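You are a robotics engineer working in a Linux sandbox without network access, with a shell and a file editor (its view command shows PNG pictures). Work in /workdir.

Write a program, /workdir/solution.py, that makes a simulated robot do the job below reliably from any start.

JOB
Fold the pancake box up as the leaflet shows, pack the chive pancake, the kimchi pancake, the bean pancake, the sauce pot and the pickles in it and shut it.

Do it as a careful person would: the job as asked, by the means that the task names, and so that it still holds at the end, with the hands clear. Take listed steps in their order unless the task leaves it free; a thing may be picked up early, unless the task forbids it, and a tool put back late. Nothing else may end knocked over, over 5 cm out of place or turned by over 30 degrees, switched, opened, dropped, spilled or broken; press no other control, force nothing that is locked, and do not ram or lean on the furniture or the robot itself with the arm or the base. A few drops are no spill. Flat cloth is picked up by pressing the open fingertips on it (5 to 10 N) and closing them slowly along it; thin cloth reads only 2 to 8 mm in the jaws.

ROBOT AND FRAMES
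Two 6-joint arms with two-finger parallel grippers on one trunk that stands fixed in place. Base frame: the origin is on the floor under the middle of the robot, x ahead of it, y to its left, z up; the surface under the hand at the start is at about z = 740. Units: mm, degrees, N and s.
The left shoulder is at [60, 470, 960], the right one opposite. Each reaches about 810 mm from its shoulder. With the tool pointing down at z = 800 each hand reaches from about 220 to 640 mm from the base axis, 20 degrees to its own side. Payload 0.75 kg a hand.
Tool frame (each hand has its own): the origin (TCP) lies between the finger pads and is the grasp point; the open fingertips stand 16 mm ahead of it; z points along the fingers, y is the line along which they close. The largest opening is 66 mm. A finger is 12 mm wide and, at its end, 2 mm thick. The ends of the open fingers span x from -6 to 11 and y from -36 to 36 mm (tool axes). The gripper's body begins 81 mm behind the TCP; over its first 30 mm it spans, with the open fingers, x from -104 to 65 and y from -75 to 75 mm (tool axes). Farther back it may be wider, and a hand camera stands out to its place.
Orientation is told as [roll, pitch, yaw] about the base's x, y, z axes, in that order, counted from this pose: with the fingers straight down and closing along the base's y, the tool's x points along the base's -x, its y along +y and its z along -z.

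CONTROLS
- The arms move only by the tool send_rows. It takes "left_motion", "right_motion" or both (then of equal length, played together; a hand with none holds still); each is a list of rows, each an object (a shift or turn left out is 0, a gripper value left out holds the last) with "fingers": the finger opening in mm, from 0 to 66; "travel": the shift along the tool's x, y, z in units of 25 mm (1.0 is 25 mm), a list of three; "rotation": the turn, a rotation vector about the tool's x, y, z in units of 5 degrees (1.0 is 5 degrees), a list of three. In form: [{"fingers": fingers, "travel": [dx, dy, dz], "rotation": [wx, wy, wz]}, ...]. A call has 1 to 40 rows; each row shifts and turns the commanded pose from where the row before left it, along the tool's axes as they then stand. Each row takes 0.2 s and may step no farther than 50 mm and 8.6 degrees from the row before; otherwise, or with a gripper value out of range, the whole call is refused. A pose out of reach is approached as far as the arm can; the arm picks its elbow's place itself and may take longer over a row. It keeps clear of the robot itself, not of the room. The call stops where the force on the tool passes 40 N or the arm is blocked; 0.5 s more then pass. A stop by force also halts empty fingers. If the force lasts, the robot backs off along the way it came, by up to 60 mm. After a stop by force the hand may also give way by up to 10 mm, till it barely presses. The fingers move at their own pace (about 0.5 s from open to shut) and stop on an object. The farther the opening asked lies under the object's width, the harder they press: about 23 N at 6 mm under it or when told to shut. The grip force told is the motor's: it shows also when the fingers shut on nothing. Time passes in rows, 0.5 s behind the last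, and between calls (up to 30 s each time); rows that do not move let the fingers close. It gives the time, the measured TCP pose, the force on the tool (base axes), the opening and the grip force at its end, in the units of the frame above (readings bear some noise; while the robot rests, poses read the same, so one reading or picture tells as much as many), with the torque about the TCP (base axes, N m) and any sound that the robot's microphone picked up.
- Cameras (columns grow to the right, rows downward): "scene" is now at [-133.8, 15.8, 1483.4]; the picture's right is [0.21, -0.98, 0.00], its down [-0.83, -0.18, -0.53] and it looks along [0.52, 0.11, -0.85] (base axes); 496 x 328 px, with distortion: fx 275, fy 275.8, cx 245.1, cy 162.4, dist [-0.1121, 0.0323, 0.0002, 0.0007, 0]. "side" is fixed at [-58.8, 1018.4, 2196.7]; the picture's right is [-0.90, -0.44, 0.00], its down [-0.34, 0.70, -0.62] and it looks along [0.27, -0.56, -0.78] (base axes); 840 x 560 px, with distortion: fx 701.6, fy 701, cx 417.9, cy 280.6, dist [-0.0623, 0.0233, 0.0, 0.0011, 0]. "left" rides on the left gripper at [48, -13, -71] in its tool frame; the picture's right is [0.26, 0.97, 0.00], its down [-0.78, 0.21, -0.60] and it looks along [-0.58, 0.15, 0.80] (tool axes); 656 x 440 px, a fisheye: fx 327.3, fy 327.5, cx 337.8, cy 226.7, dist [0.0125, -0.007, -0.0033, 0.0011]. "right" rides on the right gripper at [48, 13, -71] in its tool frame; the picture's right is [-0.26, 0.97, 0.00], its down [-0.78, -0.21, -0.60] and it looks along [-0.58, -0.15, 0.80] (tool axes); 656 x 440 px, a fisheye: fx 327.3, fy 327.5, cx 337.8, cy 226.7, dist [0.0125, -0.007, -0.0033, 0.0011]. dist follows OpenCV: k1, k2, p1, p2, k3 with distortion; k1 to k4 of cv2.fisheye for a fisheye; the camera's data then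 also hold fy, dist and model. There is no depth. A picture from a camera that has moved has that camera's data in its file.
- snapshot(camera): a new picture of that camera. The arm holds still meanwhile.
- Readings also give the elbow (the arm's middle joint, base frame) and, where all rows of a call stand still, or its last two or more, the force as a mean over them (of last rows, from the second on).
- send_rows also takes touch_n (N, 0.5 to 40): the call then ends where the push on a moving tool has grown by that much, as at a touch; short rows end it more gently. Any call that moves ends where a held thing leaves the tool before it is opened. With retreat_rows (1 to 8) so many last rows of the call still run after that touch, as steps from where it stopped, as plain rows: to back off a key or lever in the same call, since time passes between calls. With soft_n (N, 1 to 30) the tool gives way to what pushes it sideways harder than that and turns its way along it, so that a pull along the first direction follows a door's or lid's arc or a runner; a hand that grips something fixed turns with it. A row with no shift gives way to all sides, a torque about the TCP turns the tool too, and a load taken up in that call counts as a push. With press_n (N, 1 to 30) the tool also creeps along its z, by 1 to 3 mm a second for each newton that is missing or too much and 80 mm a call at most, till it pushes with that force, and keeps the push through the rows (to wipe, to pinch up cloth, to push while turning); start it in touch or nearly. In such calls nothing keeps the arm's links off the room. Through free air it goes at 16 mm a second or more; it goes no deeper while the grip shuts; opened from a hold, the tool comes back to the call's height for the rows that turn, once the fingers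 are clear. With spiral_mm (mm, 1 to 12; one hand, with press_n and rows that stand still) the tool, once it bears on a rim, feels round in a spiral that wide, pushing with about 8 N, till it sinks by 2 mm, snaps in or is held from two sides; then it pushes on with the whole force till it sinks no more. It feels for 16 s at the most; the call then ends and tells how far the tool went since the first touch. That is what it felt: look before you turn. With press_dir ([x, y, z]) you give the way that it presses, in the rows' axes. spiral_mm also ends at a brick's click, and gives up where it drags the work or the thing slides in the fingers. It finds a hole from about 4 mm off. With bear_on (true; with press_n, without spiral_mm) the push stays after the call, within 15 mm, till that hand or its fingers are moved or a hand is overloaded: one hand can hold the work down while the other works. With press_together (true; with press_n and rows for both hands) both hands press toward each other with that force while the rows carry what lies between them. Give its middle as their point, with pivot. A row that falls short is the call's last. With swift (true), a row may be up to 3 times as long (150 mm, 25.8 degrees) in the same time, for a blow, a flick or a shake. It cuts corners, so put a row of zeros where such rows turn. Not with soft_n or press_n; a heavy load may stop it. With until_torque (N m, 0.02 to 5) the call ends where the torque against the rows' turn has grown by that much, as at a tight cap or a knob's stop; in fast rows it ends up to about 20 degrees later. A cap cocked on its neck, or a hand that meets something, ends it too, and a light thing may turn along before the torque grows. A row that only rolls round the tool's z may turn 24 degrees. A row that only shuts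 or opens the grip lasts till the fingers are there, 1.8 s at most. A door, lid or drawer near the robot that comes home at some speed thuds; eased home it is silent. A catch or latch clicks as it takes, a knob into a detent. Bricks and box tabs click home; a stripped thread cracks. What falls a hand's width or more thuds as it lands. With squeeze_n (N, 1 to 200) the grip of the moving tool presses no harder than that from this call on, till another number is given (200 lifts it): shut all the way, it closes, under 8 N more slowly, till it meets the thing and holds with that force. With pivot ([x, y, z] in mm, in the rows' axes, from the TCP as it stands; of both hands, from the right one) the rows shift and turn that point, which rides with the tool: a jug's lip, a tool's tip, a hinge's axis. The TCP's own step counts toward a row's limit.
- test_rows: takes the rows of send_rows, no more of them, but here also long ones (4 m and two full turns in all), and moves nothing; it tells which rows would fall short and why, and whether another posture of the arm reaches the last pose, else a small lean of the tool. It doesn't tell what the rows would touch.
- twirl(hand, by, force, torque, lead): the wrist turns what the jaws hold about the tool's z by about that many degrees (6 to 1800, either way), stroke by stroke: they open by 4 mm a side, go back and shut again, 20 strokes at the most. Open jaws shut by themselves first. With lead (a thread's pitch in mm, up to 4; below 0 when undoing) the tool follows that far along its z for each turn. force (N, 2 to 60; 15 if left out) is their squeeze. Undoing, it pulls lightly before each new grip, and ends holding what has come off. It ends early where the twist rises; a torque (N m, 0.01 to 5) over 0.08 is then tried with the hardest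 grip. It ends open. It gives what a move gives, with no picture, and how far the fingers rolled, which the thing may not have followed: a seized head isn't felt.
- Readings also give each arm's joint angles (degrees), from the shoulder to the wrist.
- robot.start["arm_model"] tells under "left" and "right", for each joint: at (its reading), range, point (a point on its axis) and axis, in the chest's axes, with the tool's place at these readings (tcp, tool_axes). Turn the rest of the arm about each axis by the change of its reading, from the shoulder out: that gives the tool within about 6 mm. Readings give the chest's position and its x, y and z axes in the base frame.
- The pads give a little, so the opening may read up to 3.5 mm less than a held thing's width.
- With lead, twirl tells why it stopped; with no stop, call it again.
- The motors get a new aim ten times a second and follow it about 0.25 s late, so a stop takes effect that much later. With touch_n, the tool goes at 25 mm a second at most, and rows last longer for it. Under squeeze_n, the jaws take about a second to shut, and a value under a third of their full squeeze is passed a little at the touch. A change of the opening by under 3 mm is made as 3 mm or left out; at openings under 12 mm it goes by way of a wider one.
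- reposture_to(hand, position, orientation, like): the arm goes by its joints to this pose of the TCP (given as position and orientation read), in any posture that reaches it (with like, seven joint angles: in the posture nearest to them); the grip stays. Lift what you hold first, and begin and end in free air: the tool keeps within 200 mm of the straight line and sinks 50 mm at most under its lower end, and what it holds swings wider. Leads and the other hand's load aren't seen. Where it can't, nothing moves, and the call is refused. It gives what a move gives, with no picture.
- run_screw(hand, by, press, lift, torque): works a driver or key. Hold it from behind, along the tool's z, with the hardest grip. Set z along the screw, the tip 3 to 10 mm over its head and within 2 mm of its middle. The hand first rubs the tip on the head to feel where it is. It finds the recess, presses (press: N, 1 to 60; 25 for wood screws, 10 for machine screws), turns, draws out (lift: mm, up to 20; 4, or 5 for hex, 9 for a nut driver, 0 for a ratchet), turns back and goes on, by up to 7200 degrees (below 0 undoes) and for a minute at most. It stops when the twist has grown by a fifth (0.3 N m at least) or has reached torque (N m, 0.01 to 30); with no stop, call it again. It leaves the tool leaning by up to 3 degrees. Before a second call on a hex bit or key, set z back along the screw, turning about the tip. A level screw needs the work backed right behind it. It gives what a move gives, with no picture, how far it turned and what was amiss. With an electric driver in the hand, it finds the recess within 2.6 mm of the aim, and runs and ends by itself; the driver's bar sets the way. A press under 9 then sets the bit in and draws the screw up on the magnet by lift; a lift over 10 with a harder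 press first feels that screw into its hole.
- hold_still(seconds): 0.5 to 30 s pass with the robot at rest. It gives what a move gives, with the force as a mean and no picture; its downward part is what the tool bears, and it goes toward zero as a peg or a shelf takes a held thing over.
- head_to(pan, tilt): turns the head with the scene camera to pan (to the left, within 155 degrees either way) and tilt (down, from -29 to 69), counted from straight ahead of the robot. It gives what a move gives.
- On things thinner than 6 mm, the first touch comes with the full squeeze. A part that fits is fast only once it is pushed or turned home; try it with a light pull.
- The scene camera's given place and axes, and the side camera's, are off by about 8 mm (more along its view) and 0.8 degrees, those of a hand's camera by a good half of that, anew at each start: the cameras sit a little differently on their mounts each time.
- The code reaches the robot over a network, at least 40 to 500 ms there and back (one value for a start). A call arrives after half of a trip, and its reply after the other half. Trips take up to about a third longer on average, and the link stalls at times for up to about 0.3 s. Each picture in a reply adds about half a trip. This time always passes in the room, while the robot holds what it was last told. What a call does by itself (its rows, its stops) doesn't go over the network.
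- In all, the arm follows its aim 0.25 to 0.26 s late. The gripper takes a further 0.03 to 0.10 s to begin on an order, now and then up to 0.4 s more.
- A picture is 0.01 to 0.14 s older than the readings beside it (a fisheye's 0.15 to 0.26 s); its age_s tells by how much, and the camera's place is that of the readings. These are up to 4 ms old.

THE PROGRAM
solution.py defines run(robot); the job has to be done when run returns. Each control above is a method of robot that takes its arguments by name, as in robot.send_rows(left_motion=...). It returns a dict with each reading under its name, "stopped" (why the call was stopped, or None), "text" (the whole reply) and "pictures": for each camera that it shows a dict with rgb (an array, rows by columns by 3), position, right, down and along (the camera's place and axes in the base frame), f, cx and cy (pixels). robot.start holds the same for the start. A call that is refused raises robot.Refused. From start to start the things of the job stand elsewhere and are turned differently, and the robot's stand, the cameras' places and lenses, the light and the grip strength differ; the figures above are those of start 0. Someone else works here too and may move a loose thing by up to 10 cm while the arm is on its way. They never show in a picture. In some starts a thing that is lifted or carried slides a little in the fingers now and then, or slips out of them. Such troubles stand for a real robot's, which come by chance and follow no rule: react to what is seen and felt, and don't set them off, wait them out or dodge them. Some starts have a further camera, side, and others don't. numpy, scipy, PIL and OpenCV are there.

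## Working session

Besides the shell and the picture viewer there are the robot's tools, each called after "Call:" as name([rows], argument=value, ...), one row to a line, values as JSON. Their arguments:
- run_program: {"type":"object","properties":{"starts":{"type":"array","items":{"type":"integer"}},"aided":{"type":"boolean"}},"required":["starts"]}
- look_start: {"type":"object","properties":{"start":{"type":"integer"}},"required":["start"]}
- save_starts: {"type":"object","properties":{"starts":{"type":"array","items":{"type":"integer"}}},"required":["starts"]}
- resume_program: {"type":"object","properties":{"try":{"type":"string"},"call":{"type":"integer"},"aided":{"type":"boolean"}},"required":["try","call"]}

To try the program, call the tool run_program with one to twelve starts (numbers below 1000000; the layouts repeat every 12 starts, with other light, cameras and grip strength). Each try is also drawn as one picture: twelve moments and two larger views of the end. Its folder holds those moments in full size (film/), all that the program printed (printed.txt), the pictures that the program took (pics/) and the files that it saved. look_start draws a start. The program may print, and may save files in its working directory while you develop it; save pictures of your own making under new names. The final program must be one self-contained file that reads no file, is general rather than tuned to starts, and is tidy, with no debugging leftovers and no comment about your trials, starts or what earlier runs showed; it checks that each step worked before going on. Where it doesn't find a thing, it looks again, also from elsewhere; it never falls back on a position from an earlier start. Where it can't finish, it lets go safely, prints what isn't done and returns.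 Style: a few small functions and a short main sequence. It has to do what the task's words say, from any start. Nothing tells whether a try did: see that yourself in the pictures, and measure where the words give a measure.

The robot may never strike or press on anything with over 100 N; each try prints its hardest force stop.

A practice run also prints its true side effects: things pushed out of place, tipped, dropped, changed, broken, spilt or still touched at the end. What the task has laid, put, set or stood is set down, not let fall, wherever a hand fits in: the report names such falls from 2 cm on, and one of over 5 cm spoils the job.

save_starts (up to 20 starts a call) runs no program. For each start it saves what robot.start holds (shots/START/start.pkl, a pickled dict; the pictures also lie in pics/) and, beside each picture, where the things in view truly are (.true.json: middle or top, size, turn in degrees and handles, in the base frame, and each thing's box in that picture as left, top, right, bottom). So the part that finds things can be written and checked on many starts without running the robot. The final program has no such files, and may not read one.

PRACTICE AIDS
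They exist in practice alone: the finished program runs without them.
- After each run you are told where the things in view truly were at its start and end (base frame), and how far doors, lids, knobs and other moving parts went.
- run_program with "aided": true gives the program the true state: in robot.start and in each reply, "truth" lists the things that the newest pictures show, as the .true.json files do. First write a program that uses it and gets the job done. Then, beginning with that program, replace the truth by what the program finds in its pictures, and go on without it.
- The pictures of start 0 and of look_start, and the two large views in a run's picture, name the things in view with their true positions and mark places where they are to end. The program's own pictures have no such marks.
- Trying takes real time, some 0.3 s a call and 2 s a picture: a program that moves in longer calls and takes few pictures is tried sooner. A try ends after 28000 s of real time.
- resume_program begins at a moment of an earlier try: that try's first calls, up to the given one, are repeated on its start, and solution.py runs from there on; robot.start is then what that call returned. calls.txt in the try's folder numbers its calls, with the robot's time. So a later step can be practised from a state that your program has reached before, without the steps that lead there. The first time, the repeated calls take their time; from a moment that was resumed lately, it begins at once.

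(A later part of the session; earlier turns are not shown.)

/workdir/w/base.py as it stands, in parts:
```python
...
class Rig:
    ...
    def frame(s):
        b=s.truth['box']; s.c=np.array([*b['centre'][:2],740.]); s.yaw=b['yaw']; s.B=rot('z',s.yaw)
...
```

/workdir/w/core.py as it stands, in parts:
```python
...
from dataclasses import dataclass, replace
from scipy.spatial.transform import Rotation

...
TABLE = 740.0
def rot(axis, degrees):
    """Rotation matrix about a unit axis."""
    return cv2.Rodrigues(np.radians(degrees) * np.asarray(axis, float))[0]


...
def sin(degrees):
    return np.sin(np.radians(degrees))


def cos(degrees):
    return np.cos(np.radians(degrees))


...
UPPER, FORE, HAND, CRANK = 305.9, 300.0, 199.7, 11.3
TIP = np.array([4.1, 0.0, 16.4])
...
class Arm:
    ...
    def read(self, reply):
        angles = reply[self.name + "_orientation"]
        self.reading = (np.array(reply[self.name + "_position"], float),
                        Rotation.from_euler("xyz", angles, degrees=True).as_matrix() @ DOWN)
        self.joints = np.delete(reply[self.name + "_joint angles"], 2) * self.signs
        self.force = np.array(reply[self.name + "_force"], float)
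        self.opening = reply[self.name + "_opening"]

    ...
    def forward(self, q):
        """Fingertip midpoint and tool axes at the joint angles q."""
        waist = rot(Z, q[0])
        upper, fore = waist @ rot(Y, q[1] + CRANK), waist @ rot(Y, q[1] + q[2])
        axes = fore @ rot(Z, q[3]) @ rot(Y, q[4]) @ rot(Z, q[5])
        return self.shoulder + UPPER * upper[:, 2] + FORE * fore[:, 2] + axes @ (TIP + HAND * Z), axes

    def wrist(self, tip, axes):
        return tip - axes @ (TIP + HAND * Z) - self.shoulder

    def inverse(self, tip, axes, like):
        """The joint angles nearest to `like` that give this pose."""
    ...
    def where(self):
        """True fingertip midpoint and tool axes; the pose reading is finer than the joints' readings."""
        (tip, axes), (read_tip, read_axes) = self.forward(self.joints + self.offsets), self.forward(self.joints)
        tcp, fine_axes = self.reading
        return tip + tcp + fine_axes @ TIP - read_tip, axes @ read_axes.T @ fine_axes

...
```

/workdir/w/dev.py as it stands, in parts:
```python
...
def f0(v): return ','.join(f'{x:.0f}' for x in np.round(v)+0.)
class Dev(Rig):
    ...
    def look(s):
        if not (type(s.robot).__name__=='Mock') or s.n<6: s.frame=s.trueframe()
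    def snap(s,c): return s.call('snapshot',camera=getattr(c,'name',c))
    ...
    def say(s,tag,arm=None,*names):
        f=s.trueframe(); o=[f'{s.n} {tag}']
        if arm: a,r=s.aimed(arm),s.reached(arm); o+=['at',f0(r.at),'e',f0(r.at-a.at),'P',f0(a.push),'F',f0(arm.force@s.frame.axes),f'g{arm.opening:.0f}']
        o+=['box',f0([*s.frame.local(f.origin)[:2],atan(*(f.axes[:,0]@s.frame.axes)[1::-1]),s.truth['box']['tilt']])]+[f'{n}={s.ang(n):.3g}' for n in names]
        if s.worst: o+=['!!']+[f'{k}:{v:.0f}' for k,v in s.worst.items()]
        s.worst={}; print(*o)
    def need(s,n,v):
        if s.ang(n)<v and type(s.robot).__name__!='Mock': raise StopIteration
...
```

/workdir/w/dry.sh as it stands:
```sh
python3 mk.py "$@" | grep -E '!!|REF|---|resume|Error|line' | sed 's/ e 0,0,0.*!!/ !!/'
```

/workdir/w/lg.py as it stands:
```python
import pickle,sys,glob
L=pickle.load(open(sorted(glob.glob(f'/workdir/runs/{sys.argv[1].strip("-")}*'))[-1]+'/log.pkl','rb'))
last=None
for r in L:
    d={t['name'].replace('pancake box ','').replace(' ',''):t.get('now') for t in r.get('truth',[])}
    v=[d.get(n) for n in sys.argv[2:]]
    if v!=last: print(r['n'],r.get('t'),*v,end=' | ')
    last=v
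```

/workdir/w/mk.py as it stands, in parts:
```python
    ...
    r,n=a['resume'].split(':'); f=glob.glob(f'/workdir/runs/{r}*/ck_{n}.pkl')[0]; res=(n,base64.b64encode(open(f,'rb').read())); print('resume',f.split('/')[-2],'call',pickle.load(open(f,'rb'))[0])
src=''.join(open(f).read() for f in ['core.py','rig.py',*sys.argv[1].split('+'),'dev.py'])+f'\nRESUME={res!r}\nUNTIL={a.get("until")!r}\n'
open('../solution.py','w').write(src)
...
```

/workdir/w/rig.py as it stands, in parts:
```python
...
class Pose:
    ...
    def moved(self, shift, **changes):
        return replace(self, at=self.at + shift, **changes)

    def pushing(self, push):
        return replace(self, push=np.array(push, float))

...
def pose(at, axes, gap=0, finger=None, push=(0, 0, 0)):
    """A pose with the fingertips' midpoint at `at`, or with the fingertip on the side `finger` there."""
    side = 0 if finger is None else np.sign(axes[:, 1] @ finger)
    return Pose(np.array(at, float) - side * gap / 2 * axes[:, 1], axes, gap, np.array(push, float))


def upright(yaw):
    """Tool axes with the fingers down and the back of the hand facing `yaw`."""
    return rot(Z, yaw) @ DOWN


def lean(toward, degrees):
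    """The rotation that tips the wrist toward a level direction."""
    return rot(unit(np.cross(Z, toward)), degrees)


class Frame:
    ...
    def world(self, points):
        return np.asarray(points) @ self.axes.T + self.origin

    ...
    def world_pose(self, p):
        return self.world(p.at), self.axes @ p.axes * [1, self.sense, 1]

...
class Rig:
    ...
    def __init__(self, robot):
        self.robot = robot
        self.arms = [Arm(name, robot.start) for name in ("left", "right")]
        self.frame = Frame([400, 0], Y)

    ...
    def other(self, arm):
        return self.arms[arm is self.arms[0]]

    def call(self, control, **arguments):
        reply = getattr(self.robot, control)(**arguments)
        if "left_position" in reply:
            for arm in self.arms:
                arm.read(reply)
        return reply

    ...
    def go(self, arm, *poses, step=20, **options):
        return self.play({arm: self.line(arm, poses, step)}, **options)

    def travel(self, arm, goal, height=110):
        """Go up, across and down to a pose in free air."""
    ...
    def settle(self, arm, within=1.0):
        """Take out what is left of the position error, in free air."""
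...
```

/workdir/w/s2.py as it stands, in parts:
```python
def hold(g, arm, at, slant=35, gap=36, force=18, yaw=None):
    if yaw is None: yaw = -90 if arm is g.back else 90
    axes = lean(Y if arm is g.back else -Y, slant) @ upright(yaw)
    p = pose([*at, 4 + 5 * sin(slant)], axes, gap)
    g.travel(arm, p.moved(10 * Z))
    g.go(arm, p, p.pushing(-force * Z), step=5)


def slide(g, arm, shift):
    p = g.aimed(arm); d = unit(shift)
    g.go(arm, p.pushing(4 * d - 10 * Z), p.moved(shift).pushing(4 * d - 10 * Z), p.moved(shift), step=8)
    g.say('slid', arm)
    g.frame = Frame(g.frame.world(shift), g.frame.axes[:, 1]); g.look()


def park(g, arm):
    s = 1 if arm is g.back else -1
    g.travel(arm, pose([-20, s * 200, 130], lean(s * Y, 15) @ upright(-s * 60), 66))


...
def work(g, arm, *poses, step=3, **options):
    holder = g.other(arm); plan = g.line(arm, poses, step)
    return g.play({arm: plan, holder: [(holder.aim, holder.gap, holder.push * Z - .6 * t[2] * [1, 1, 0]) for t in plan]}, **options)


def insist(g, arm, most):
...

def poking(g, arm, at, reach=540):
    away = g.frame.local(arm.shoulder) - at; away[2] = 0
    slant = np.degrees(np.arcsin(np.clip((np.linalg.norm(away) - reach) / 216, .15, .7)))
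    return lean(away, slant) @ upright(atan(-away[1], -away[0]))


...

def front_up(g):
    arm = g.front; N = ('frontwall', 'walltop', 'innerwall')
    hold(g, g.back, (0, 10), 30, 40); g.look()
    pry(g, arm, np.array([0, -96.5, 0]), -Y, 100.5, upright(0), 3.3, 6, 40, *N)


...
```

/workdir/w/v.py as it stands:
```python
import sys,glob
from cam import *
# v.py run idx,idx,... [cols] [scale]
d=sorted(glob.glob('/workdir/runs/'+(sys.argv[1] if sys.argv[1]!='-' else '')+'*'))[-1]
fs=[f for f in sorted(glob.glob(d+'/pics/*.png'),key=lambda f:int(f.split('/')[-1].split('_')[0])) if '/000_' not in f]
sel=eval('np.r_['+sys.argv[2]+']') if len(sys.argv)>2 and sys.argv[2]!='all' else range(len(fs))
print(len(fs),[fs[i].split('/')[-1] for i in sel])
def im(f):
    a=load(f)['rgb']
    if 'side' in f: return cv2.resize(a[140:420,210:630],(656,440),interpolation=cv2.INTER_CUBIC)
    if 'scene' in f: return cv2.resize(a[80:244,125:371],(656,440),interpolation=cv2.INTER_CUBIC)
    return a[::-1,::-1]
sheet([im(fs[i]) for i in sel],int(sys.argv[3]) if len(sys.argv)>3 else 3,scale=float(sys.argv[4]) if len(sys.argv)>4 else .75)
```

```bash
cd /workdir/w; sed -n 1,60p fit1.py; cat cam.py
```

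```text
from fit0 import *
from base import pose,ik,rot
HALF=np.array([(0,-197),(36,-197),(38,-200),(72,-200),(74,-197),(95.5,-197),(98.5,-151.5),(105,-152.4),(137.7,-152.4),(147.7,-131.5),(147.7,-93.3),(149.7,-93.3),(149.7,93.3),(147.7,93.3),(147.7,129),(137.7,149),(105,149),(105,153),(115.2,159.8),(125.2,172.8),(137,194.5),(137,305.5),(97,321.5),(97,328),(92.4,328),(80.5,368),(0,368)])
SEG=[i for i in range(len(HALF)-1) if np.linalg.norm(HALF[i+1]-HALF[i])>14]
def samples(half=HALF):
    P=[];N=[];T=[];I=[]
    for sg in(1,-1):
        for i in SEG:
            a,b=half[i],half[i+1];L=np.linalg.norm(b-a);t=(b-a)/L
            for s in np.linspace(4,L-4,max(2,int(L/7))):
                if i==15 and s>20: continue
                P.append([*((a+t*s)*[sg,1]),3]);N.append([t[1]*sg,-t[0],0]);T.append([t[0]*sg,t[1],0]);I.append((i,s/L))
    return map(np.array,(P,N,T,I))
def edges(q,P,N,T,w,img):
    uv=proj(q,P); t=proj(q,P+T)-uv; t/=np.linalg.norm(t,axis=1)[:,None]; n=t[:,::-1]*[1,-1]
    n*=np.sign(((proj(q,P+N)-uv)*n).sum(1))[:,None]
    s=np.arange(-w-5,w+5.01,.5); pr=0
    for k in(-2,-1,0,1,2):
        m=(uv[:,None]+k*t[:,None]+s[None,:,None]*n[:,None]).astype(np.float32)
        pr=pr+cv2.remap(img,m[...,0],m[...,1],cv2.INTER_LINEAR)/5
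    a,b=pr[:,:-20],pr[:,20:]
    ca,cb=np.log(a[...,0]/(a[...,2]+1)+.01),np.log(b[...,0]/(b[...,2]+1)+.01)
    d=pr[:,8:-12]-pr[:,12:-8]
    sc=(d[...,0]-np.exp(cb)*d[...,2])/(a[...,0]+1)
    good=(ca-cb>.2)&(a[...,0]>85)&(b[...,0]>70)&(b[...,2]>50)
    k=np.clip((sc*good).argmax(1),1,sc.shape[1]-2); i=np.arange(len(P))
    l,m,r=sc[i,k-1],sc[i,k],sc[i,k+1]
    ok=good[i,k]&(m>.05)&(m>=l)&(m>=r)
    off=s[10:-10][k]+.25*(r-l)/np.maximum(2*m-l-r,1e-6)
    return ok,uv+off[:,None]*n,n
def fit(p,half=HALF,x=np.zeros(6),ws=(35,20,10,5,3)):
    img=p['rgb'].astype(np.float32); P,N,T,I=samples(half)
    for w in ws:
        ok,uv,n=edges(moved(p,x),P,N,T,w,img)
        f=lambda x:np.r_[((proj(moved(p,x),P[ok])-uv[ok])*n[ok]).sum(1),x/[30,30,30,10,10,10]*w/3]
        r=least_squares(f,x,loss='cauchy',f_scale=w/5); x=r.x
    q=moved(p,x); sd=np.sqrt(np.diag(np.linalg.inv(r.jac.T@r.jac)))*.5
    res=((onz(q,uv[ok],3)-P[ok])*N[ok]).sum(1)
    v=q['position']-P[ok]; facing=(v*N[ok]).sum(1)/v[:,2]
    return q,x,sd,ok.sum(),np.median(abs(f(x))),np.c_[I[ok],res,facing]
if __name__=='__main__':
    out=[]
    for st in(0,6,7):
        L=pickle.load(open(f'../runs/005_start{st}/log.pkl','rb')); b=L[0]['truth'][0]; c=np.array([*b['centre'][:2],740.])
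        for r in L[1:]:
            for h,p in r['pictures'].items():
                if h!='scene':
                    p=inbox(p,c,b['yaw']); q,x,sd,n,m,res=fit(p); out.append(dict(st=st,h=h,p=p,q=q,x=x,sd=sd,n=n,m=m,res=res,r={k:v for k,v in r.items() if k!='pictures'},c=c,yaw=b['yaw']))
    half=HALF.copy()
    for it in range(1):
        R=np.vstack([o['res'] for o in out if o['m']<.6 and o['n']>80])
        for i in SEG:
            r=R[R[:,0]==i]; A=np.c_[1-r[:,1],r[:,1],np.maximum(r[:,3],0)]
            x=least_squares(lambda x:A@x-r[:,2],np.zeros(3),loss='cauchy',f_scale=.5).x
            print(half[i],half[i+1],len(r),x)
    print([(int(o['n']),round(float(o['m']),2)) for o in out[::4]])
    pickle.dump(out,open('cal.pkl','wb'))
import numpy as np, cv2, pickle, json
from PIL import Image
np.set_printoptions(precision=1,suppress=True,linewidth=170)
def K(p): return np.array([[p['f'],0,p['cx']],[0,p.get('fy',p['f']),p['cy']],[0,0,1.]])
def axes(p): return np.array([p['right'],p['down'],p['along']],float).T
def rays(p,uv):
    uv=np.array(uv,float).reshape(-1,1,2); d=np.array(p['dist'],float)
    n=(cv2.fisheye.undistortPoints(uv,K(p),d) if p['model']=='fisheye' else cv2.undistortPoints(uv,K(p),d)).reshape(-1,2)
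    r=np.c_[n,np.ones(len(n))]@axes(p).T
    return r/np.linalg.norm(r,axis=1)[:,None]
def onz(p,uv,z=740):
    r=rays(p,uv); o=np.array(p['position'],float)
    return o+r*((z-o[2])/r[:,2])[:,None]
def proj(p,X):
    c=(np.array(X,float).reshape(-1,3)-np.array(p['position']))@axes(p); d=np.array(p['dist'],float)
    if p['model']=='fisheye':
        r=np.hypot(c[:,0],c[:,1])+1e-9; t=np.arctan2(r,c[:,2]); td=t*(1+d[0]*t**2+d[1]*t**4+d[2]*t**6+d[3]*t**8)
        x,y=c[:,0]/r*td,c[:,1]/r*td
    else:
        a,b=c[:,0]/c[:,2],c[:,1]/c[:,2]; r2=a*a+b*b; k=1+d[0]*r2+d[1]*r2**2+d[4]*r2**3
        x=a*k+2*d[2]*a*b+d[3]*(r2+2*a*a); y=b*k+d[2]*(r2+2*b*b)+2*d[3]*a*b
    return np.c_[x*p['f']+p['cx'],y*p['fy']+p['cy']]
def start(i): return pickle.load(open(f'/workdir/shots/{i}/start.pkl','rb'))
def load(f):
    p=json.load(open(f[:-4]+'.json')); p['rgb']=np.array(Image.open(f).convert('RGB')); return p
def tri(obs):
    A=np.zeros((3,3));b=np.zeros(3)
    for p,uv in obs:
        r=rays(p,uv)[0]; M=np.eye(3)-np.outer(r,r); A+=M; b+=M@np.array(p['position'])
    return np.linalg.solve(A,b)
def sheet(ims,cols,f='/workdir/w/a.png',scale=1):
    h=max(i.shape[0] for i in ims); w=max(i.shape[1] for i in ims); rows=-(-len(ims)//cols)
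    a=np.zeros((rows*h,cols*w,3),np.uint8)
    for k,i in enumerate(ims): a[k//cols*h:k//cols*h+i.shape[0],k%cols*w:k%cols*w+i.shape[1]]=i
    if scale!=1: a=cv2.resize(a,None,fx=scale,fy=scale,interpolation=cv2.INTER_AREA if scale<1 else cv2.INTER_CUBIC)
    Image.fromarray(a).save(f)
```

```bash
cd /workdir/w; cat > room.py <<'E'


# ---------------------------------------------------------------- the box

def both_halves(half):
    return half + [(-x, y) for x, y in half[::-1]]


def blank():
    """Each panel's parent, the way it runs from its crease, the crease's place that way, and its outline."""
    panels = {
        "base": (None, X, 0, both_halves([(101.5, -96.5), (101.5, 96.5)])),
        "front": ("base", -Y, 96.5, both_halves([(101.5, -96.5), (101.5, -144.7)])),
        "top": ("front", -Y, 144.7, both_halves([(99, -144.7), (98.5, -151.2)])),
        "inner": ("top", -Y, 151.2, both_halves([(98.5, -151.2), (95.5, -197), (74, -197), (72, -200),
                                                 (38, -200), (36, -197)])),
        "back": ("base", Y, 96.5, both_halves([(101.5, 96.5), (101.5, 144.7)])),
        "lid": ("back", Y, 144.7, both_halves([(97, 144.7), (97, 328)])),
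        "flap": ("lid", Y, 328, both_halves([(92.4, 328), (80.5, 368)]))}
    for s, end in ((1, "far "), (-1, "near ")):
        for name, parent, way, crease, outline in (
                ("side", "base", s * X, 101.5, [(101.5, -93.3), (149.7, -93.3), (149.7, 93.3), (101.5, 93.3)]),
                ("front ear", end + "side", -Y, 93.3,
                 [(103.5, -93.3), (103.5, -152.4), (137.7, -152.4), (147.7, -131.5), (147.7, -93.3)]),
                ("back ear", end + "side", Y, 93.3,
                 [(103.5, 93.3), (103.5, 149), (137.7, 149), (147.7, 129), (147.7, 93.3)]),
                ("wing", "lid", s * X, 97, [(97, 149), (105, 153), (115.2, 159.8), (125.2, 172.8),
                                            (137, 194.5), (137, 305.5), (97, 321.5)])):
            panels[end + name] = (parent, way, crease, [(s * x, y) for x, y in outline])
    return panels


PANELS = blank()


def folded(name, points, angles):
    """Where points of a panel of the flat blank lie when the creases stand at these angles."""
    while name:
        parent, way, crease, _ = PANELS[name]
        hinge = crease * way + 1.5 * Z
        points, name = (points - hinge) @ rot(np.cross(way, Z), angles.get(name, 0)).T + hinge, parent
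    return points


def rim(name, step=6):
    """Points round a panel of the flat blank."""
    corners = np.array([(x, y, 1.5) for x, y in PANELS[name][3]])
    return np.vstack([np.linspace(a, b, int(np.linalg.norm(b - a) / step) + 1, endpoint=False)
                      for a, b in zip(corners, np.roll(corners, -1, 0))])


def walls(angles, without=()):
    """Points on the edges of all panels that stand up."""
    points = np.vstack([folded(name, rim(name), angles) for name in PANELS if name not in without])
    return np.vstack([points[points[:, 2] > 12], -99 * Z])


# ---------------------------------------------------------------- room for the hands

def shell(*spans, step=14):
    grid = np.stack(np.meshgrid(*[np.linspace(a, b, int((b - a) / step) + 2) for a, b in spans], indexing="ij"), -1)
    outside = np.ones(grid.shape[:3], bool)
    outside[1:-1, 1:-1, 1:-1] = False
    return grid[outside]


GRIPPER = np.vstack([shell((-20, 20), (-77, 77), (-100, -73)), shell((20, 67), (-30, 30), (-93, -72)),
                     shell((-110, -40), (-22, 22), (-138, -92)), shell((-38, 25), (-35, 35), (-225, -100))]) - TIP
FOREARM = shell((-28, 28), (-32, 32), (-FORE, 0), step=33)
FINGER = np.array([(x, y, z) for z in np.linspace(16.4, -73, 12)
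                   for low, high in [(np.interp(-z, [-16.4, 50, 73], [-1, -26, -20]),
                                      np.interp(-z, [-16.4, 35, 50, 73], [9.3, 20, 29, 20]))]
                   for x, y in ((low, (16.4 - z) * 0.088), (high, (16.4 - z) * 0.088), (4, (16.4 - z) * 0.088),
                                (4, np.interp(-z, [-16.4, 10, 35, 57], [2, 13, 22, 26])))]) - TIP


def hull(arm, q, gap):
    """Points on the fingers, and on the rest of the hand and the forearm, in the robot's frame."""
    tip, axes = arm.forward(q)
    finger = FINGER + gap / 2 * Y
    forearm = FOREARM @ (rot(Z, q[0]) @ rot(Y, q[1] + q[2])).T + arm.wrist(tip, axes) + arm.shoulder
    return np.vstack([finger, finger * [1, -1, 1]]) @ axes.T + tip, np.vstack([GRIPPER @ axes.T + tip, forearm])


EASY = np.array([0, 0, 0, 0, 40, 0])


def slack(frame, arm, p, hands=None, card=None):
    """By how many mm a pose keeps within the arm's range and clear of the room, the other hand and the card."""
    tip, axes = frame.world_pose(p)
    q = arm.inverse(tip, axes, EASY)
    fingers, body = hull(arm, q, p.gap)
    x, y, z = (points := np.vstack([fingers, body])).T
    room = [582 - np.linalg.norm(arm.wrist(tip, axes)), 5 * (67 - q[1]), 2 * (160 - abs(q[3])),
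            3 * (120 - q[4]), 3 * (q[4] + 100), 3 * (abs(q[4]) - 8), 2 * (165 - abs(q[5])),
            np.hypot(np.maximum(x - 175, 0), np.maximum(z - 833, 0)).min() - 42,
            np.where((abs(y) < 330) & (z < 1020), 605 + 0.4 * (z - TABLE) - x, 99).min(), body[:, 2].min() - TABLE - 32]
    if hands:
        room.append(hands.query(points, distance_upper_bound=60)[0].min() - 20)
    if card:
        room.append(3 * (card.query(points, distance_upper_bound=30)[0].min() - 4))
    return min(room)


def swept(frame, arm, poses):
    """All that an arm takes up in these poses."""
    return cKDTree(np.vstack([part for p in poses for part in hull(arm, arm.inverse(*frame.world_pose(p), EASY), p.gap)]))


def best(score, *ranges, tries=250):
    """The values that score highest; each range is (least, liked, most)."""
    least, liked, most = np.array(ranges, float).T
    random = np.random.default_rng(0)

    def worth(values):
        return min(score(*values), 15) - 6 * np.linalg.norm((values - liked) / (most - least + 1e-9))
    top, top_worth = liked, worth(liked)
    for spread in np.geomspace(0.6, 0.03, tries):
        values = np.clip(top + spread * (most - least) * random.normal(size=len(top)), least, most)
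        if (new := worth(values)) > top_worth:
            top, top_worth = values, new
    return top
E
sed -i 's/^from scipy.spatial.transform import Rotation/from scipy.spatial import cKDTree\nfrom scipy.spatial.transform import Rotation/' core.py
sed -i "s/\['core.py','rig.py',/['core.py','rig.py','room.py',/" mk.py
sed -i 's/        self.frame = Frame(\[400, 0\], Y)/        self.frame = Frame([400, 0], Y)\n        self.angles = {}/' rig.py
python3 - <<'E'
s=open('s2.py').read()
s=s[:s.index("def poking(")]+'''def tilted(sy, inward, slant, yaw):
    return lean(X, inward) @ lean(sy * Y, slant) @ upright(-sy * yaw)


def hold_for(g, arm, path, xs, ys, gap=0, force=18, without=()):
    sy = 1 if arm is g.back else -1
    hands, card = swept(g.frame, g.other(arm), path), cKDTree(g.frame.world(walls(g.angles, without)))
    def make(x, y, inward, slant, yaw):
        axes = tilted(sy, inward, slant, yaw)
        return pose([x, y, 4 + 5 * abs(axes[2, 0])], axes, gap)
    v = best(lambda *v: slack(g.frame, arm, make(*v), hands, card), xs, ys, (-35, 0, 35), (0, 25, 50), (-20, 70, 180), tries=500)
    p = make(*v); print('   hold', f0(v), 'slack', round(slack(g.frame, arm, p, hands, card)))
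    g.travel(arm, p.moved(10 * Z)); g.settle(arm)
    g.go(arm, p, p.pushing(-force * Z), step=5)


def ear(g, arm, s, name, tilt=80):
    sy = 1 if arm is g.back else -1; end = name.split()[0]
    up = np.array([s * cos(tilt), 0, sin(tilt)]); inward = np.array([-s * sin(tilt), 0, cos(tilt)])
    root = np.array([s * 101.5, sy * 93.3, 1.5]) + 46 * up
    def arc(a, f, axes):
        shaft = -axes[:, 2] * 18 / (-axes[:, 2] @ up)
        r = sy * Y * cos(a) + inward * sin(a); n = inward * cos(a) - sy * Y * sin(a)
        clear = max(9, 4 - shaft @ n)
        return pose(root + np.interp(a, [0, 60], [46, 36]) * r - clear * n - shaft + (shaft @ r) * r / 2, axes, 0, push=f * n)
    v = best(lambda *v: min(slack(g.frame, arm, arc(a, 0, tilted(sy, *v))) for a in (-25, 60, 145)), (-40, 0, 30), (0, 25, 40), (-20, 60, 120), tries=100)
    axes = tilted(sy, *v); print('   ear', f0(v))
    hold_for(g, g.other(arm), [arc(a, 0, axes) for a in (-25, 60, 145)], (s * 83,) * 3, (-70, -20 * sy, 70), force=10, without=[end + ' side']); g.look()
    n = name.replace(' ', '')
    g.travel(arm, arc(-25, 0, axes), 75)
    work(g, arm, *[arc(a, 1.6 * np.clip(a / 25, 0, 1), axes) for a in np.linspace(-10, 148, 14)], step=9); g.say('arc', arm, n)
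    insist(g, arm, 4); g.call('hold_still', seconds=3)
    work(g, arm, *[arc(a, 1.6 * max(0, (a - 85) / 60), axes) for a in np.linspace(135, 70, 6)], step=9); g.say('rel', arm, n, end + 'side'); g.need(n, 60)
    g.angles[name] = 85; park(g, arm)


def back_ears(g):
    g.angles.update({'near side': 78, 'far side': 78})
    hold(g, g.front, (0, 10), 30, 50)
    slide(g, g.front, 35 * X)
    ear(g, g.back, 1, 'far back ear'); ear(g, g.back, -1, 'near back ear')


def front_ears(g):
    park(g, g.front); g.snap(g.front); g.look()
    ear(g, g.front, 1, 'far front ear'); ear(g, g.front, -1, 'near front ear'); g.snap(g.front)


'''+s[s.index("def front_up(g):"):]
s=s.replace("hold(g, g.back, (0, 10), 30, 40); g.look()","hold_for(g, g.back, [pose([0, -80, z], lean(-X, 10) @ upright(0), 50) for z in (20, 50, 90)], (-20, 0, 20), (-20, 0, 70)); g.look()")
open('s2.py','w').write(s)
E
sed -i "s/|line'/|line|hold|ear '/" dry.sh; time sh dry.sh s2.py dry=7; python3 mk.py s2.py resume=022:far_side
```

```text
--- start 7
   ear 0,25,60
   hold 83,-41,-6,26,99 slack 15
   ear 30,9,36
   hold -83,-31,0,29,117 slack 16
   ear -23,6,63
   hold 83,65,11,17,168 slack 7
   ear 0,25,60
   hold -83,31,5,27,44 slack 15
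   hold 2,39,11,28,65 slack 15
resume 022_start7 call 59
real	0m6.701s
user	0m6.560s
sys	0m0.082s
```

Call:
resume_program(try="022_start7", call=59, aided=true)

```text
start 7: the program ran to its end; ended at 280 s after 47 calls; force stops 0; side effects: jeon box right side is still touched; jeon box right front ear is still touched; jeon box right back ear is still touched; picture: runs/023_start7/film.png
truly, at the start (base frame, mm): pancake box middle [477.0, -37.0, 741.0], turned 20.0 degrees; chive pancake middle [349.0, 373.0, 748.0], turned -29.0 degrees; pancake box inside top [476.0, -35.0, 743.0], turned 20.0 degrees; kimchi pancake middle [580.0, 500.0, 748.0], turned -153.0 degrees; bean pancake middle [636.0, 223.0, 748.0], turned -170.0 degrees; sauce pot middle [712.0, -292.0, 752.0], turned 151.0 degrees; pickles middle [528.0, -303.0, 752.0], turned 162.0 degrees; pancake box lid flap middle [356.0, 289.0, 741.0], turned to 0.0 degrees (shut 90.0, open 0.0); pancake box lid middle [395.0, 185.0, 741.0], turned to 0.0 degrees (shut 90.0, open 0.0); pancake box right lid wing middle [502.0, 228.0, 741.0], turned to 0.0 degrees (shut 90.0, open 0.0); pancake box left lid wing middle [285.0, 148.0, 741.0], turned to 0.0 degrees (shut 90.0, open 0.0); pancake box back wall middle [435.0, 77.0, 741.0], turned to -0.0 degrees (shut 90.0, open 0.0); pancake box left side middle [359.0, -80.0, 741.0], turned to 0.0 degrees (shut 90.0, open 0.0); pancake box right back ear middle [553.0, 120.0, 741.0], turned to 0.0 degrees (shut 90.0, open 0.0); pancake box left back ear middle [317.0, 32.0, 741.0], turned to 0.0 degrees (shut 90.0, open 0.0); pancake box left front ear middle [401.0, -195.0, 741.0], turned to -0.0 degrees (shut 90.0, open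 0.0)
truly, at the end (base frame, mm): pancake box middle [405.0, -42.0, 741.0], turned 6.0 degrees; chive pancake middle [349.0, 373.0, 748.0], turned -29.0 degrees; pancake box inside top [405.0, -40.0, 743.0], turned 6.0 degrees; kimchi pancake middle [580.0, 500.0, 748.0], turned -153.0 degrees; bean pancake middle [636.0, 223.0, 748.0], turned -170.0 degrees; sauce pot middle [712.0, -292.0, 752.0], turned 151.0 degrees; pickles middle [528.0, -303.0, 752.0], turned 162.0 degrees; pancake box right front ear middle [526.0, -153.0, 765.0], turned to 12.4 degrees (shut 90.0, open 0.0); pancake box right side middle [520.0, -31.0, 761.0], turned to 55.0 degrees (shut 90.0, open 0.0); pancake box right back ear middle [489.0, 68.0, 776.0], turned to 71.6 degrees (shut 90.0, open 0.0); pancake box front wall middle [417.0, -162.0, 742.0], turned to 0.0 degrees (shut 90.0, open 0.0); pancake box back wall middle [393.0, 78.0, 741.0], turned to 0.0 degrees (shut 90.0, open 0.0); pancake box wall top middle [419.0, -190.0, 742.0], turned to -0.0 degrees (shut 90.0, open 0.0); pancake box inner wall middle [422.0, -216.0, 742.0], turned to -0.0 degrees (shut 90.0, open 0.0); pancake box right lid wing middle [497.0, 207.0, 741.0], turned to 0.0 degrees (shut 90.0, open 0.0); pancake box left back ear middle [314.0, 44.0, 772.0], turned to 87.6 degrees (shut 90.0, open 0.0)
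truly, parts that move: pancake box lid flap turns from 90 (shut) to 0 (open) degrees: 0 at the start, 0 to 0 on the way, 0 at the end; pancake box lid turns from 90 (shut) to 0 (open) degrees: 0 at the start, 0 to 0 on the way, 0 at the end; pancake box right lid wing turns from 90 (shut) to 0 (open) degrees: 0 at the start, 0 to 0 on the way, 0 at the end; pancake box left lid wing turns from 90 (shut) to 0 (open) degrees: 0 at the start, 0 to 0 on the way, 0 at the end; pancake box back wall turns from 90 (shut) to 0 (open) degrees: -0 at the start, -0 to 0.1 on the way, 0 at the end; pancake box left side turns from 90 (shut) to 0 (open) degrees: 0 at the start, 0 to 81.1 on the way, 73.3 at the end; pancake box right back ear turns from 90 (shut) to 0 (open) degrees: 0 at the start, -4.1 to 144 on the way, 71.6 at the end; pancake box left back ear turns from 90 (shut) to 0 (open) degrees: 0 at the start, -1.2 to 153.3 on the way, 87.6 at the end
64 slid at 30,13,6 e -5,3,0 P 0,0,-18 F -5,-1,22 g49 box 31,6,1,0
   ear 0,25,60
   hold 83,-38,-3,28,39 slack 15
71 arc at 82,62,34 e -1,-1,1 P 1,-1,0 F -6,9,1 g0 box 0,0,0,0 farbackear=144
73 rel at 76,108,33 e -1,0,-1 P 0,0,0 F 5,-9,-4 g0 box 0,0,0,0 farbackear=82.2 farside=73.7
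   ear 26,13,80
   hold -83,-47,-3,29,91 slack 15
85 arc at -89,63,33 e -4,-3,1 P -1,-1,0 F -3,9,2 g0 box 0,0,0,0 nearbackear=153
87 rel at -85,110,32 e -3,-1,-1 P 0,0,0 F 4,-10,-4 g0 box 0,0,0,0 nearbackear=87.8 nearside=73.3
89 == back_ears box 0,0,0,0
   ear -20,2,73
   hold 83,48,12,33,70 slack 5
101 arc at 100,-99,40 e 14,-32,7 P 1,1,0 F -9,-10,6 g0 box -16,19,-8,0 farfrontear=13.5
106 rel at 86,-112,42 e 4,3,8 P 0,0,0 F -2,-1,2 g0 box -20,24,-10,0 farfrontear=12.4 farside=55
ABORT
```

```bash
cd /workdir/w; python3 - <<'E'
s=open('s2.py').read()
s=s.replace("""        return pose([x, y, 4 + 5 * abs(axes[2, 0])], axes, gap)
""","""        if without:
            points = np.vstack([FINGER, FINGER * [1, -1, 1]]) @ axes.T; points = points[points[:, 2] < 47]; s = np.sign(x)
            x = s * (100 - (s * points[:, 0] - .15 * points[:, 2]).max())
        return pose([x, y, 4 + 5 * abs(axes[2, 0])], axes, gap)
""").replace("force=10, without","force=14, without").replace("print('   hold', f0(v),","print('   hold', f0(p.at), f0(v[2:]),")
open('s2.py','w').write(s)
E
sh dry.sh s2.py dry=7; python3 mk.py s2.py resume=023:back_ears
```

```text
--- start 7
   ear 0,25,60
   hold 97,-42,6 -12,26,38 slack 16
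   ear 30,9,36
   hold -81,-33,6 -6,28,112 slack 15
   ear -23,6,63
   hold 96,65,4 -17,20,133 slack 4
80 arc at 85,-67,33 !! hands:23
   ear 0,25,60
   hold -93,26,5 2,27,37 slack 16
   hold 2,39,6 11,28,65 slack 15
resume 023_start7 call 89
```

Call:
resume_program(try="023_start7", call=89, aided=true)

```text
start 7: the program ran to its end; ended at 395 s after 73 calls; force stops 1, the hardest at 50 N; side effects: none; picture: runs/024_start7/film.png
truly, at the start (base frame, mm): pancake box middle [477.0, -37.0, 741.0], turned 20.0 degrees; chive pancake middle [349.0, 373.0, 748.0], turned -29.0 degrees; pancake box inside top [476.0, -35.0, 743.0], turned 20.0 degrees; kimchi pancake middle [580.0, 500.0, 748.0], turned -153.0 degrees; bean pancake middle [636.0, 223.0, 748.0], turned -170.0 degrees; sauce pot middle [712.0, -292.0, 752.0], turned 151.0 degrees; pickles middle [528.0, -303.0, 752.0], turned 162.0 degrees; pancake box lid flap middle [356.0, 289.0, 741.0], turned to 0.0 degrees (shut 90.0, open 0.0); pancake box lid middle [395.0, 185.0, 741.0], turned to 0.0 degrees (shut 90.0, open 0.0); pancake box right lid wing middle [502.0, 228.0, 741.0], turned to 0.0 degrees (shut 90.0, open 0.0); pancake box left lid wing middle [285.0, 148.0, 741.0], turned to 0.0 degrees (shut 90.0, open 0.0); pancake box back wall middle [435.0, 77.0, 741.0], turned to -0.0 degrees (shut 90.0, open 0.0); pancake box left side middle [359.0, -80.0, 741.0], turned to 0.0 degrees (shut 90.0, open 0.0); pancake box right back ear middle [553.0, 120.0, 741.0], turned to 0.0 degrees (shut 90.0, open 0.0); pancake box left back ear middle [317.0, 32.0, 741.0], turned to 0.0 degrees (shut 90.0, open 0.0); pancake box left front ear middle [401.0, -195.0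, 741.0], turned to -0.0 degrees (shut 90.0, open 0.0)
truly, at the end (base frame, mm): pancake box middle [470.0, -69.0, 742.0], turned 25.0 degrees; chive pancake middle [349.0, 373.0, 748.0], turned -29.0 degrees; pancake box inside top [469.0, -68.0, 743.0], turned 25.0 degrees; kimchi pancake middle [580.0, 500.0, 748.0], turned -153.0 degrees; bean pancake middle [636.0, 223.0, 748.0], turned -170.0 degrees; sauce pot middle [712.0, -292.0, 752.0], turned 151.0 degrees; pickles middle [528.0, -303.0, 752.0], turned 162.0 degrees; pancake box back wall middle [418.0, 40.0, 742.0], turned to -0.0 degrees (shut 90.0, open 0.0); pancake box right back ear middle [499.0, 63.0, 769.0], turned to 58.0 degrees (shut 90.0, open 0.0); pancake box left back ear middle [359.0, -17.0, 769.0], turned to 87.3 degrees (shut 90.0, open 0.0); pancake box right side middle [565.0, -25.0, 765.0], turned to 81.6 degrees (shut 90.0, open 0.0); pancake box inner wall middle [520.0, -175.0, 809.0], turned to 10.9 degrees (shut 90.0, open 0.0); pancake box left side middle [375.0, -114.0, 765.0], turned to 81.4 degrees (shut 90.0, open 0.0); pancake box wall top middle [523.0, -182.0, 784.0], turned to 43.6 degrees (shut 90.0, open 0.0); pancake box front wall middle [517.0, -170.0, 761.0], turned to 53.5 degrees (shut 90.0, open 0.0); pancake box right front ear middle [580.0, -124.0, 770.0], turned to 83.7 degrees (shut 90.0, open 0.0)
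truly, parts that move: pancake box lid flap turns from 90 (shut) to 0 (open) degrees: 0 at the start, 0 to 0 on the way, 0 at the end; pancake box lid turns from 90 (shut) to 0 (open) degrees: 0 at the start, 0 to 0 on the way, 0 at the end; pancake box right lid wing turns from 90 (shut) to 0 (open) degrees: 0 at the start, 0 to 0.1 on the way, 0.1 at the end; pancake box left lid wing turns from 90 (shut) to 0 (open) degrees: 0 at the start, 0 to 0 on the way, 0 at the end; pancake box back wall turns from 90 (shut) to 0 (open) degrees: -0 at the start, -0 to 1.3 on the way, -0 at the end; pancake box left side turns from 90 (shut) to 0 (open) degrees: 0 at the start, 0 to 81.4 on the way, 81.4 at the end; pancake box right back ear turns from 90 (shut) to 0 (open) degrees: 0 at the start, -1 to 144 on the way, 58 at the end; pancake box left back ear turns from 90 (shut) to 0 (open) degrees: 0 at the start, -1.2 to 153.3 on the way, 87.3 at the end
   ear -20,2,73
   hold 83,69,6 6,30,148 slack 6
101 arc at 99,-112,37 e 14,-45,4 P 1,1,0 F -10,-13,6 g0 box 9,-7,4,1 farfrontear=82.9
106 rel at 82,-113,34 e 1,2,1 P 0,0,0 F -8,-2,0 g0 box 9,-7,4,0 farfrontear=144 farside=93.2
   ear 0,25,60
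   hold -77,31,6 -9,29,97 slack 15
118 arc at -81,-67,34 e 2,-5,0 P -1,1,0 F 10,-1,-2 g0 box 10,12,6,0 nearfrontear=172
123 rel at -78,-107,34 e -1,1,0 P 0,0,0 F 8,1,-4 g0 box 8,11,6,0 nearfrontear=102 nearside=73
126 == front_ears box 8,11,6,0
   hold 13,38,6 8,27,68 slack 16
139 up at -2,-166,12 e -2,-3,-2 P 0,4,1 F 5,-4,-5 g66 box 0,0,0,0 frontwall=2.6 walltop=0.7 innerwall=0.4
140 dn at -1,-166,7 e -1,2,0 P 0,0,-3 F -11,0,10 g66 box 0,0,0,0 frontwall=1.1 walltop=0.7 innerwall=0.4
141 in at -1,-167,20 e -1,-2,2 P 0,6,1 F -12,-5,2 g66 box 0,0,0,0 frontwall=2.7 walltop=0.8 innerwall=0.4
142 lift at 2,-139,83 e 2,4,3 P 0,5,2 F 2,-3,-3 g66 box 0,0,0,0 frontwall=35.1 walltop=9.8 innerwall=8.6
143 rel at -1,-170,37 e -1,0,-3 P 0,0,0 F 10,1,-3 g66 box 0,0,0,0 frontwall=14.5 walltop=1.1 innerwall=1.1
143 == front_up box 0,0,0,0
147 up at 1,-100,92 e 1,3,4 P 0,3,0 F -7,-4,2 g31 box 1,0,1,0 frontwall=92.6 walltop=9.7 innerwall=8.2 nearfrontear=102 farfrontear=105
149 over50 at 0,-82,79 e 0,7,0 P 0,4,-5 F -6,-4,4 g39 box 1,0,1,0 frontwall=95.9 walltop=31.8 innerwall=13.2 nearfrontear=113 farfrontear=133
150 over80 at 0,-77,63 e 0,6,0 P 0,1,-7 F 3,1,8 g46 box 1,0,1,0 frontwall=95.1 walltop=58 innerwall=13.2 nearfrontear=122 farfrontear=123
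152 over110 at 1,-75,59 e 1,6,14 P 0,-2,-7 F -8,1,25 g43 box 1,0,1,0 frontwall=94.7 walltop=57.6 innerwall=21.5 nearfrontear=124 farfrontear=123
153 over140 at 2,-69,56 e 2,14,27 P 0,-2,-2 F -20,-1,32 g32 box 1,0,1,0 frontwall=94.1 walltop=56.2 innerwall=27.7 nearfrontear=126 farfrontear=124
  STOP 155 stopped in row 3 (right hand): the force on the tool passed its limit at 50 N (the reading
155 over170 at 5,-68,56 e 0,0,1 P 0,0,0 F 4,1,3 g23 box 3,1,1,0 frontwall=93 walltop=62.4 innerwall=23.3 nearfrontear=126 farfrontear=125
156 shut at 11,-73,53 e 11,20,35 P 0,0,0 F -9,2,20 g0 box 8,-2,1,0 frontwall=91.4 walltop=72.6 innerwall=22.3 nearfrontear=122 farfrontear=116
158 open at 12,-72,52 e 12,22,34 P 0,0,0 F -7,2,19 g50 box 9,-22,1,0 frontwall=87.6 walltop=79.6 innerwall=21.3 nearfrontear=120 farfrontear=111
160 off at -17,-198,141 e 3,2,11 P 0,0,0 F -8,1,-1 g66 box 3,-17,0,0 frontwall=53.5 walltop=43.6 innerwall=10.9 nearfrontear=nan farfrontear=83.7
162 == front_over box 3,-17,0,0
```

```bash
cd /workdir/w; python3 v.py 024 all 3 .75
```

```text
8 ['121_right.png', '159_right.png', '184_side.png', '187_left.png', '190_left.png', '193_left.png', '198_left.png', '199_right.png']
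```

View /workdir/w/a.png

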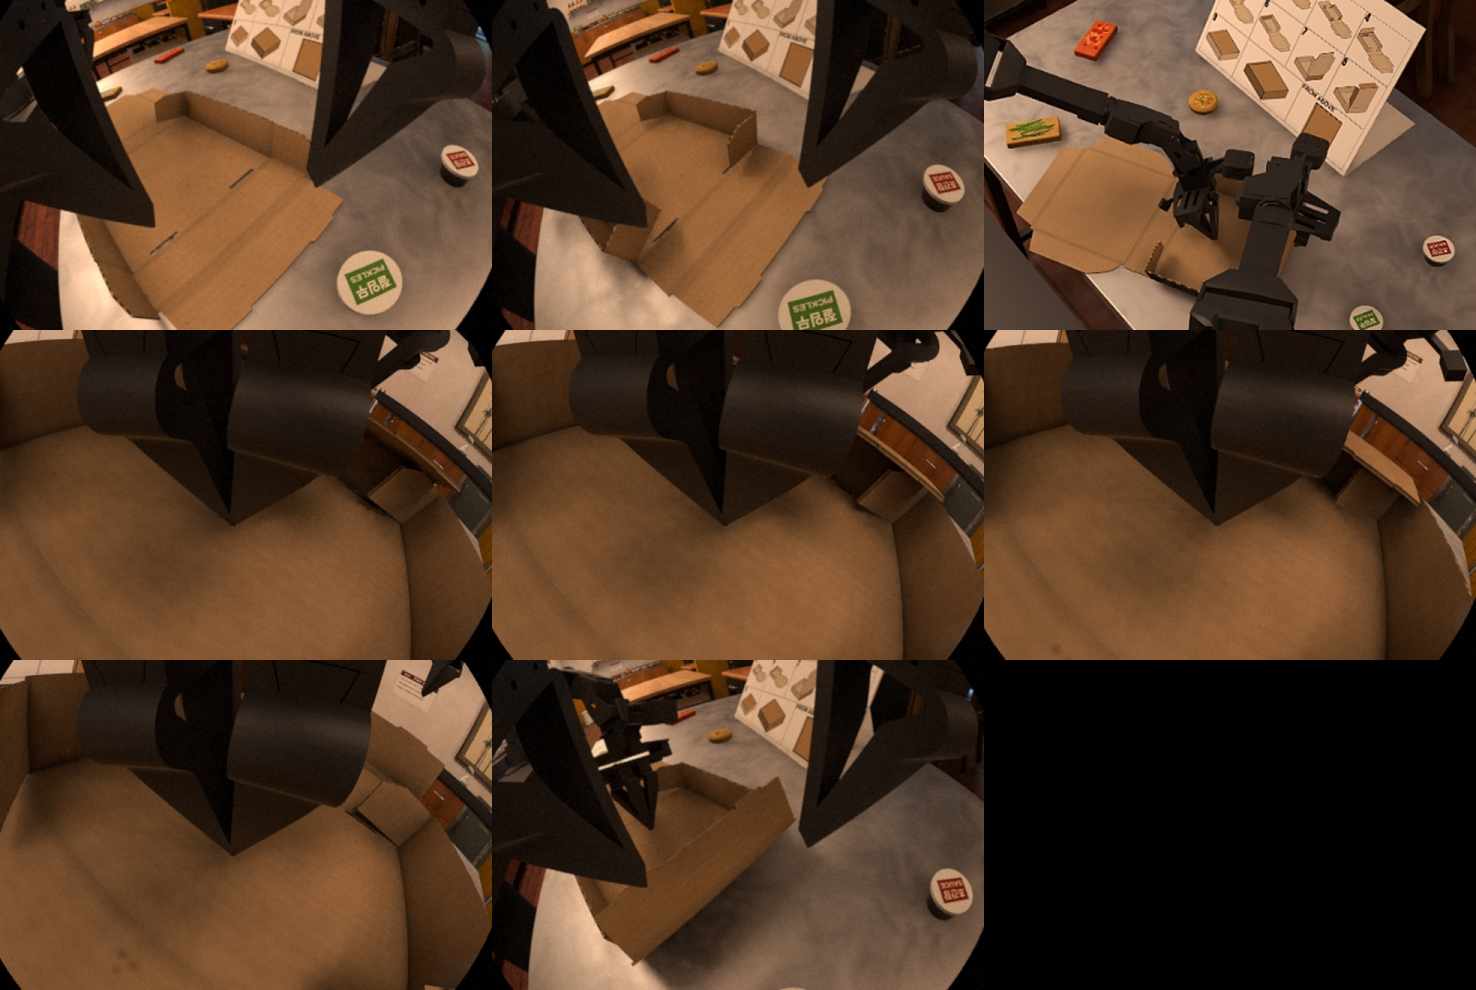

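```bash
cd /workdir/w
grep -E 'arc|  f|rel' ../runs/017*/printed.txt | cut -c1-130 | tail -12; python3 lg.py 017 leftside leftbackear leftfrontear | tail -c 900
```

```text
30 arc120.1 dz -23.2,32.8 h -1,-1,1 at -48,67,48 e 6,2,0 P 7,0,-4 F -4,7,6 g66 box 2,0,-2,0 nearside=119
30   f7.7 dz -23.2,32.8 h -1,-1,1 at -48,67,48 e 6,2,0 P 7,0,-4 F -4,7,6 g66 box 2,0,-2,0 nearside=119
32   rel dz 30.8,19.6 h -1,-1,1 at -102,68,35 e 0,3,0 P 0,0,0 F 0,-2,3 g66 box 2,0,-2,0 nearside=71
33 arc140 dz -30.2,26.5 h 0,-1,1 at -41,67,42 e 4,2,1 P 5,0,-6 F -3,3,6 g66 box 2,0,-2,0 nearside=134
33   f7.7 dz -30.2,26.5 h 0,-1,1 at -41,67,42 e 4,2,1 P 5,0,-6 F -3,3,6 g66 box 2,0,-2,0 nearside=134
34   rel dz 26.0,26.0 h 0,-1,1 at -97,67,41 e 0,2,0 P 0,0,0 F 0,-1,2 g66 box 2,0,-2,0 nearside=75
35 arc160 dz -33.8,21.7 h -1,0,1 at -38,67,37 e 0,2,7 P 3,0,-7 F -6,16,20 g65 box 2,0,-2,0 nearside=144
38   f12.5 dz -37.9,15.4 h -1,0,1 at -34,67,31 e 4,2,1 P 4,0,-12 F -1,-2,13 g65 box 2,0,-2,0 nearside=157
39   rel dz 18.5,30.2 h -1,0,1 at -90,68,45 e 0,3,-1 P 0,0,0 F -1,1,2 g66 box 2,0,-2,0 nearside=89
40 arc172 dz -38.5,13.5 h 0,0,1 at -33,70,29 e 3,5,6 P 2,0,-12 F -5,16,26 g65 box 2,0,-2,0 nearside=160
44   f20.5 dz -37.9,13.3 h 0,-2,1 at -33,70,29 e 3,5,5 P 3,0,-20 F -4,13,33 g65 box 2,-1,-2,0 nearside=160
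45   rel dz 16.0,28.7 h 0,-1,1 at -87,70,44 e -1,5,-4 P 0,0,0 F 1,-4,-3 g66 box 2,-1,-2,0 nearside=95
0 0.0 0.0 0.0 -0.0 | 2 3.1 0.0 None -0.0 | 5 6.8 None None -0.0 | 6 8.2 None 0.0 -0.0 | 7 9.8 None None -0.0 | 9 16.6 0.0 None -0.0 | 10 18.4 0.0 0.0 -0.0 | 20 35.1 3.2 0.0 0.0 | 21 37.0 1.2 0.0 0.0 | 22 39.2 1.4 0.0 0.0 | 23 41.2 11.0 0.0 0.0 | 24 43.3 24.5 0.0 0.0 | 25 45.3 44.8 0.0 0.0 | 26 47.9 15.4 0.0 0.0 | 27 54.0 105.0 0.0 0.0 | 28 55.0 107.6 0.0 0.0 | 29 58.9 56.4 0.0 0.0 | 30 63.0 119.4 0.0 0.0 | 31 78.6 119.8 0.0 0.0 | 32 82.5 70.7 0.0 0.0 | 33 86.6 134.5 -0.5 -0.5 | 34 92.0 75.4 -0.9 -0.9 | 35 95.9 143.8 -18.3 -18.3 | 36 96.9 147.9 -30.7 -30.7 | 37 97.9 151.4 -44.8 -44.8 | 38 98.9 157.4 -66.2 -66.2 | 39 104.4 88.6 -32.2 -32.2 | 40 108.3 160.1 -70.8 -75.3 | 41 109.3 160.1 -70.7 -75.6 | 42 110.3 160.2 -70.6 -76.3 | 43 111.3 160.3 -70.5 -76.6 | 44 112.4 160.4 -70.4 -77.1 | 45 117.9 94.9 -39.2 -42.1 | 
```

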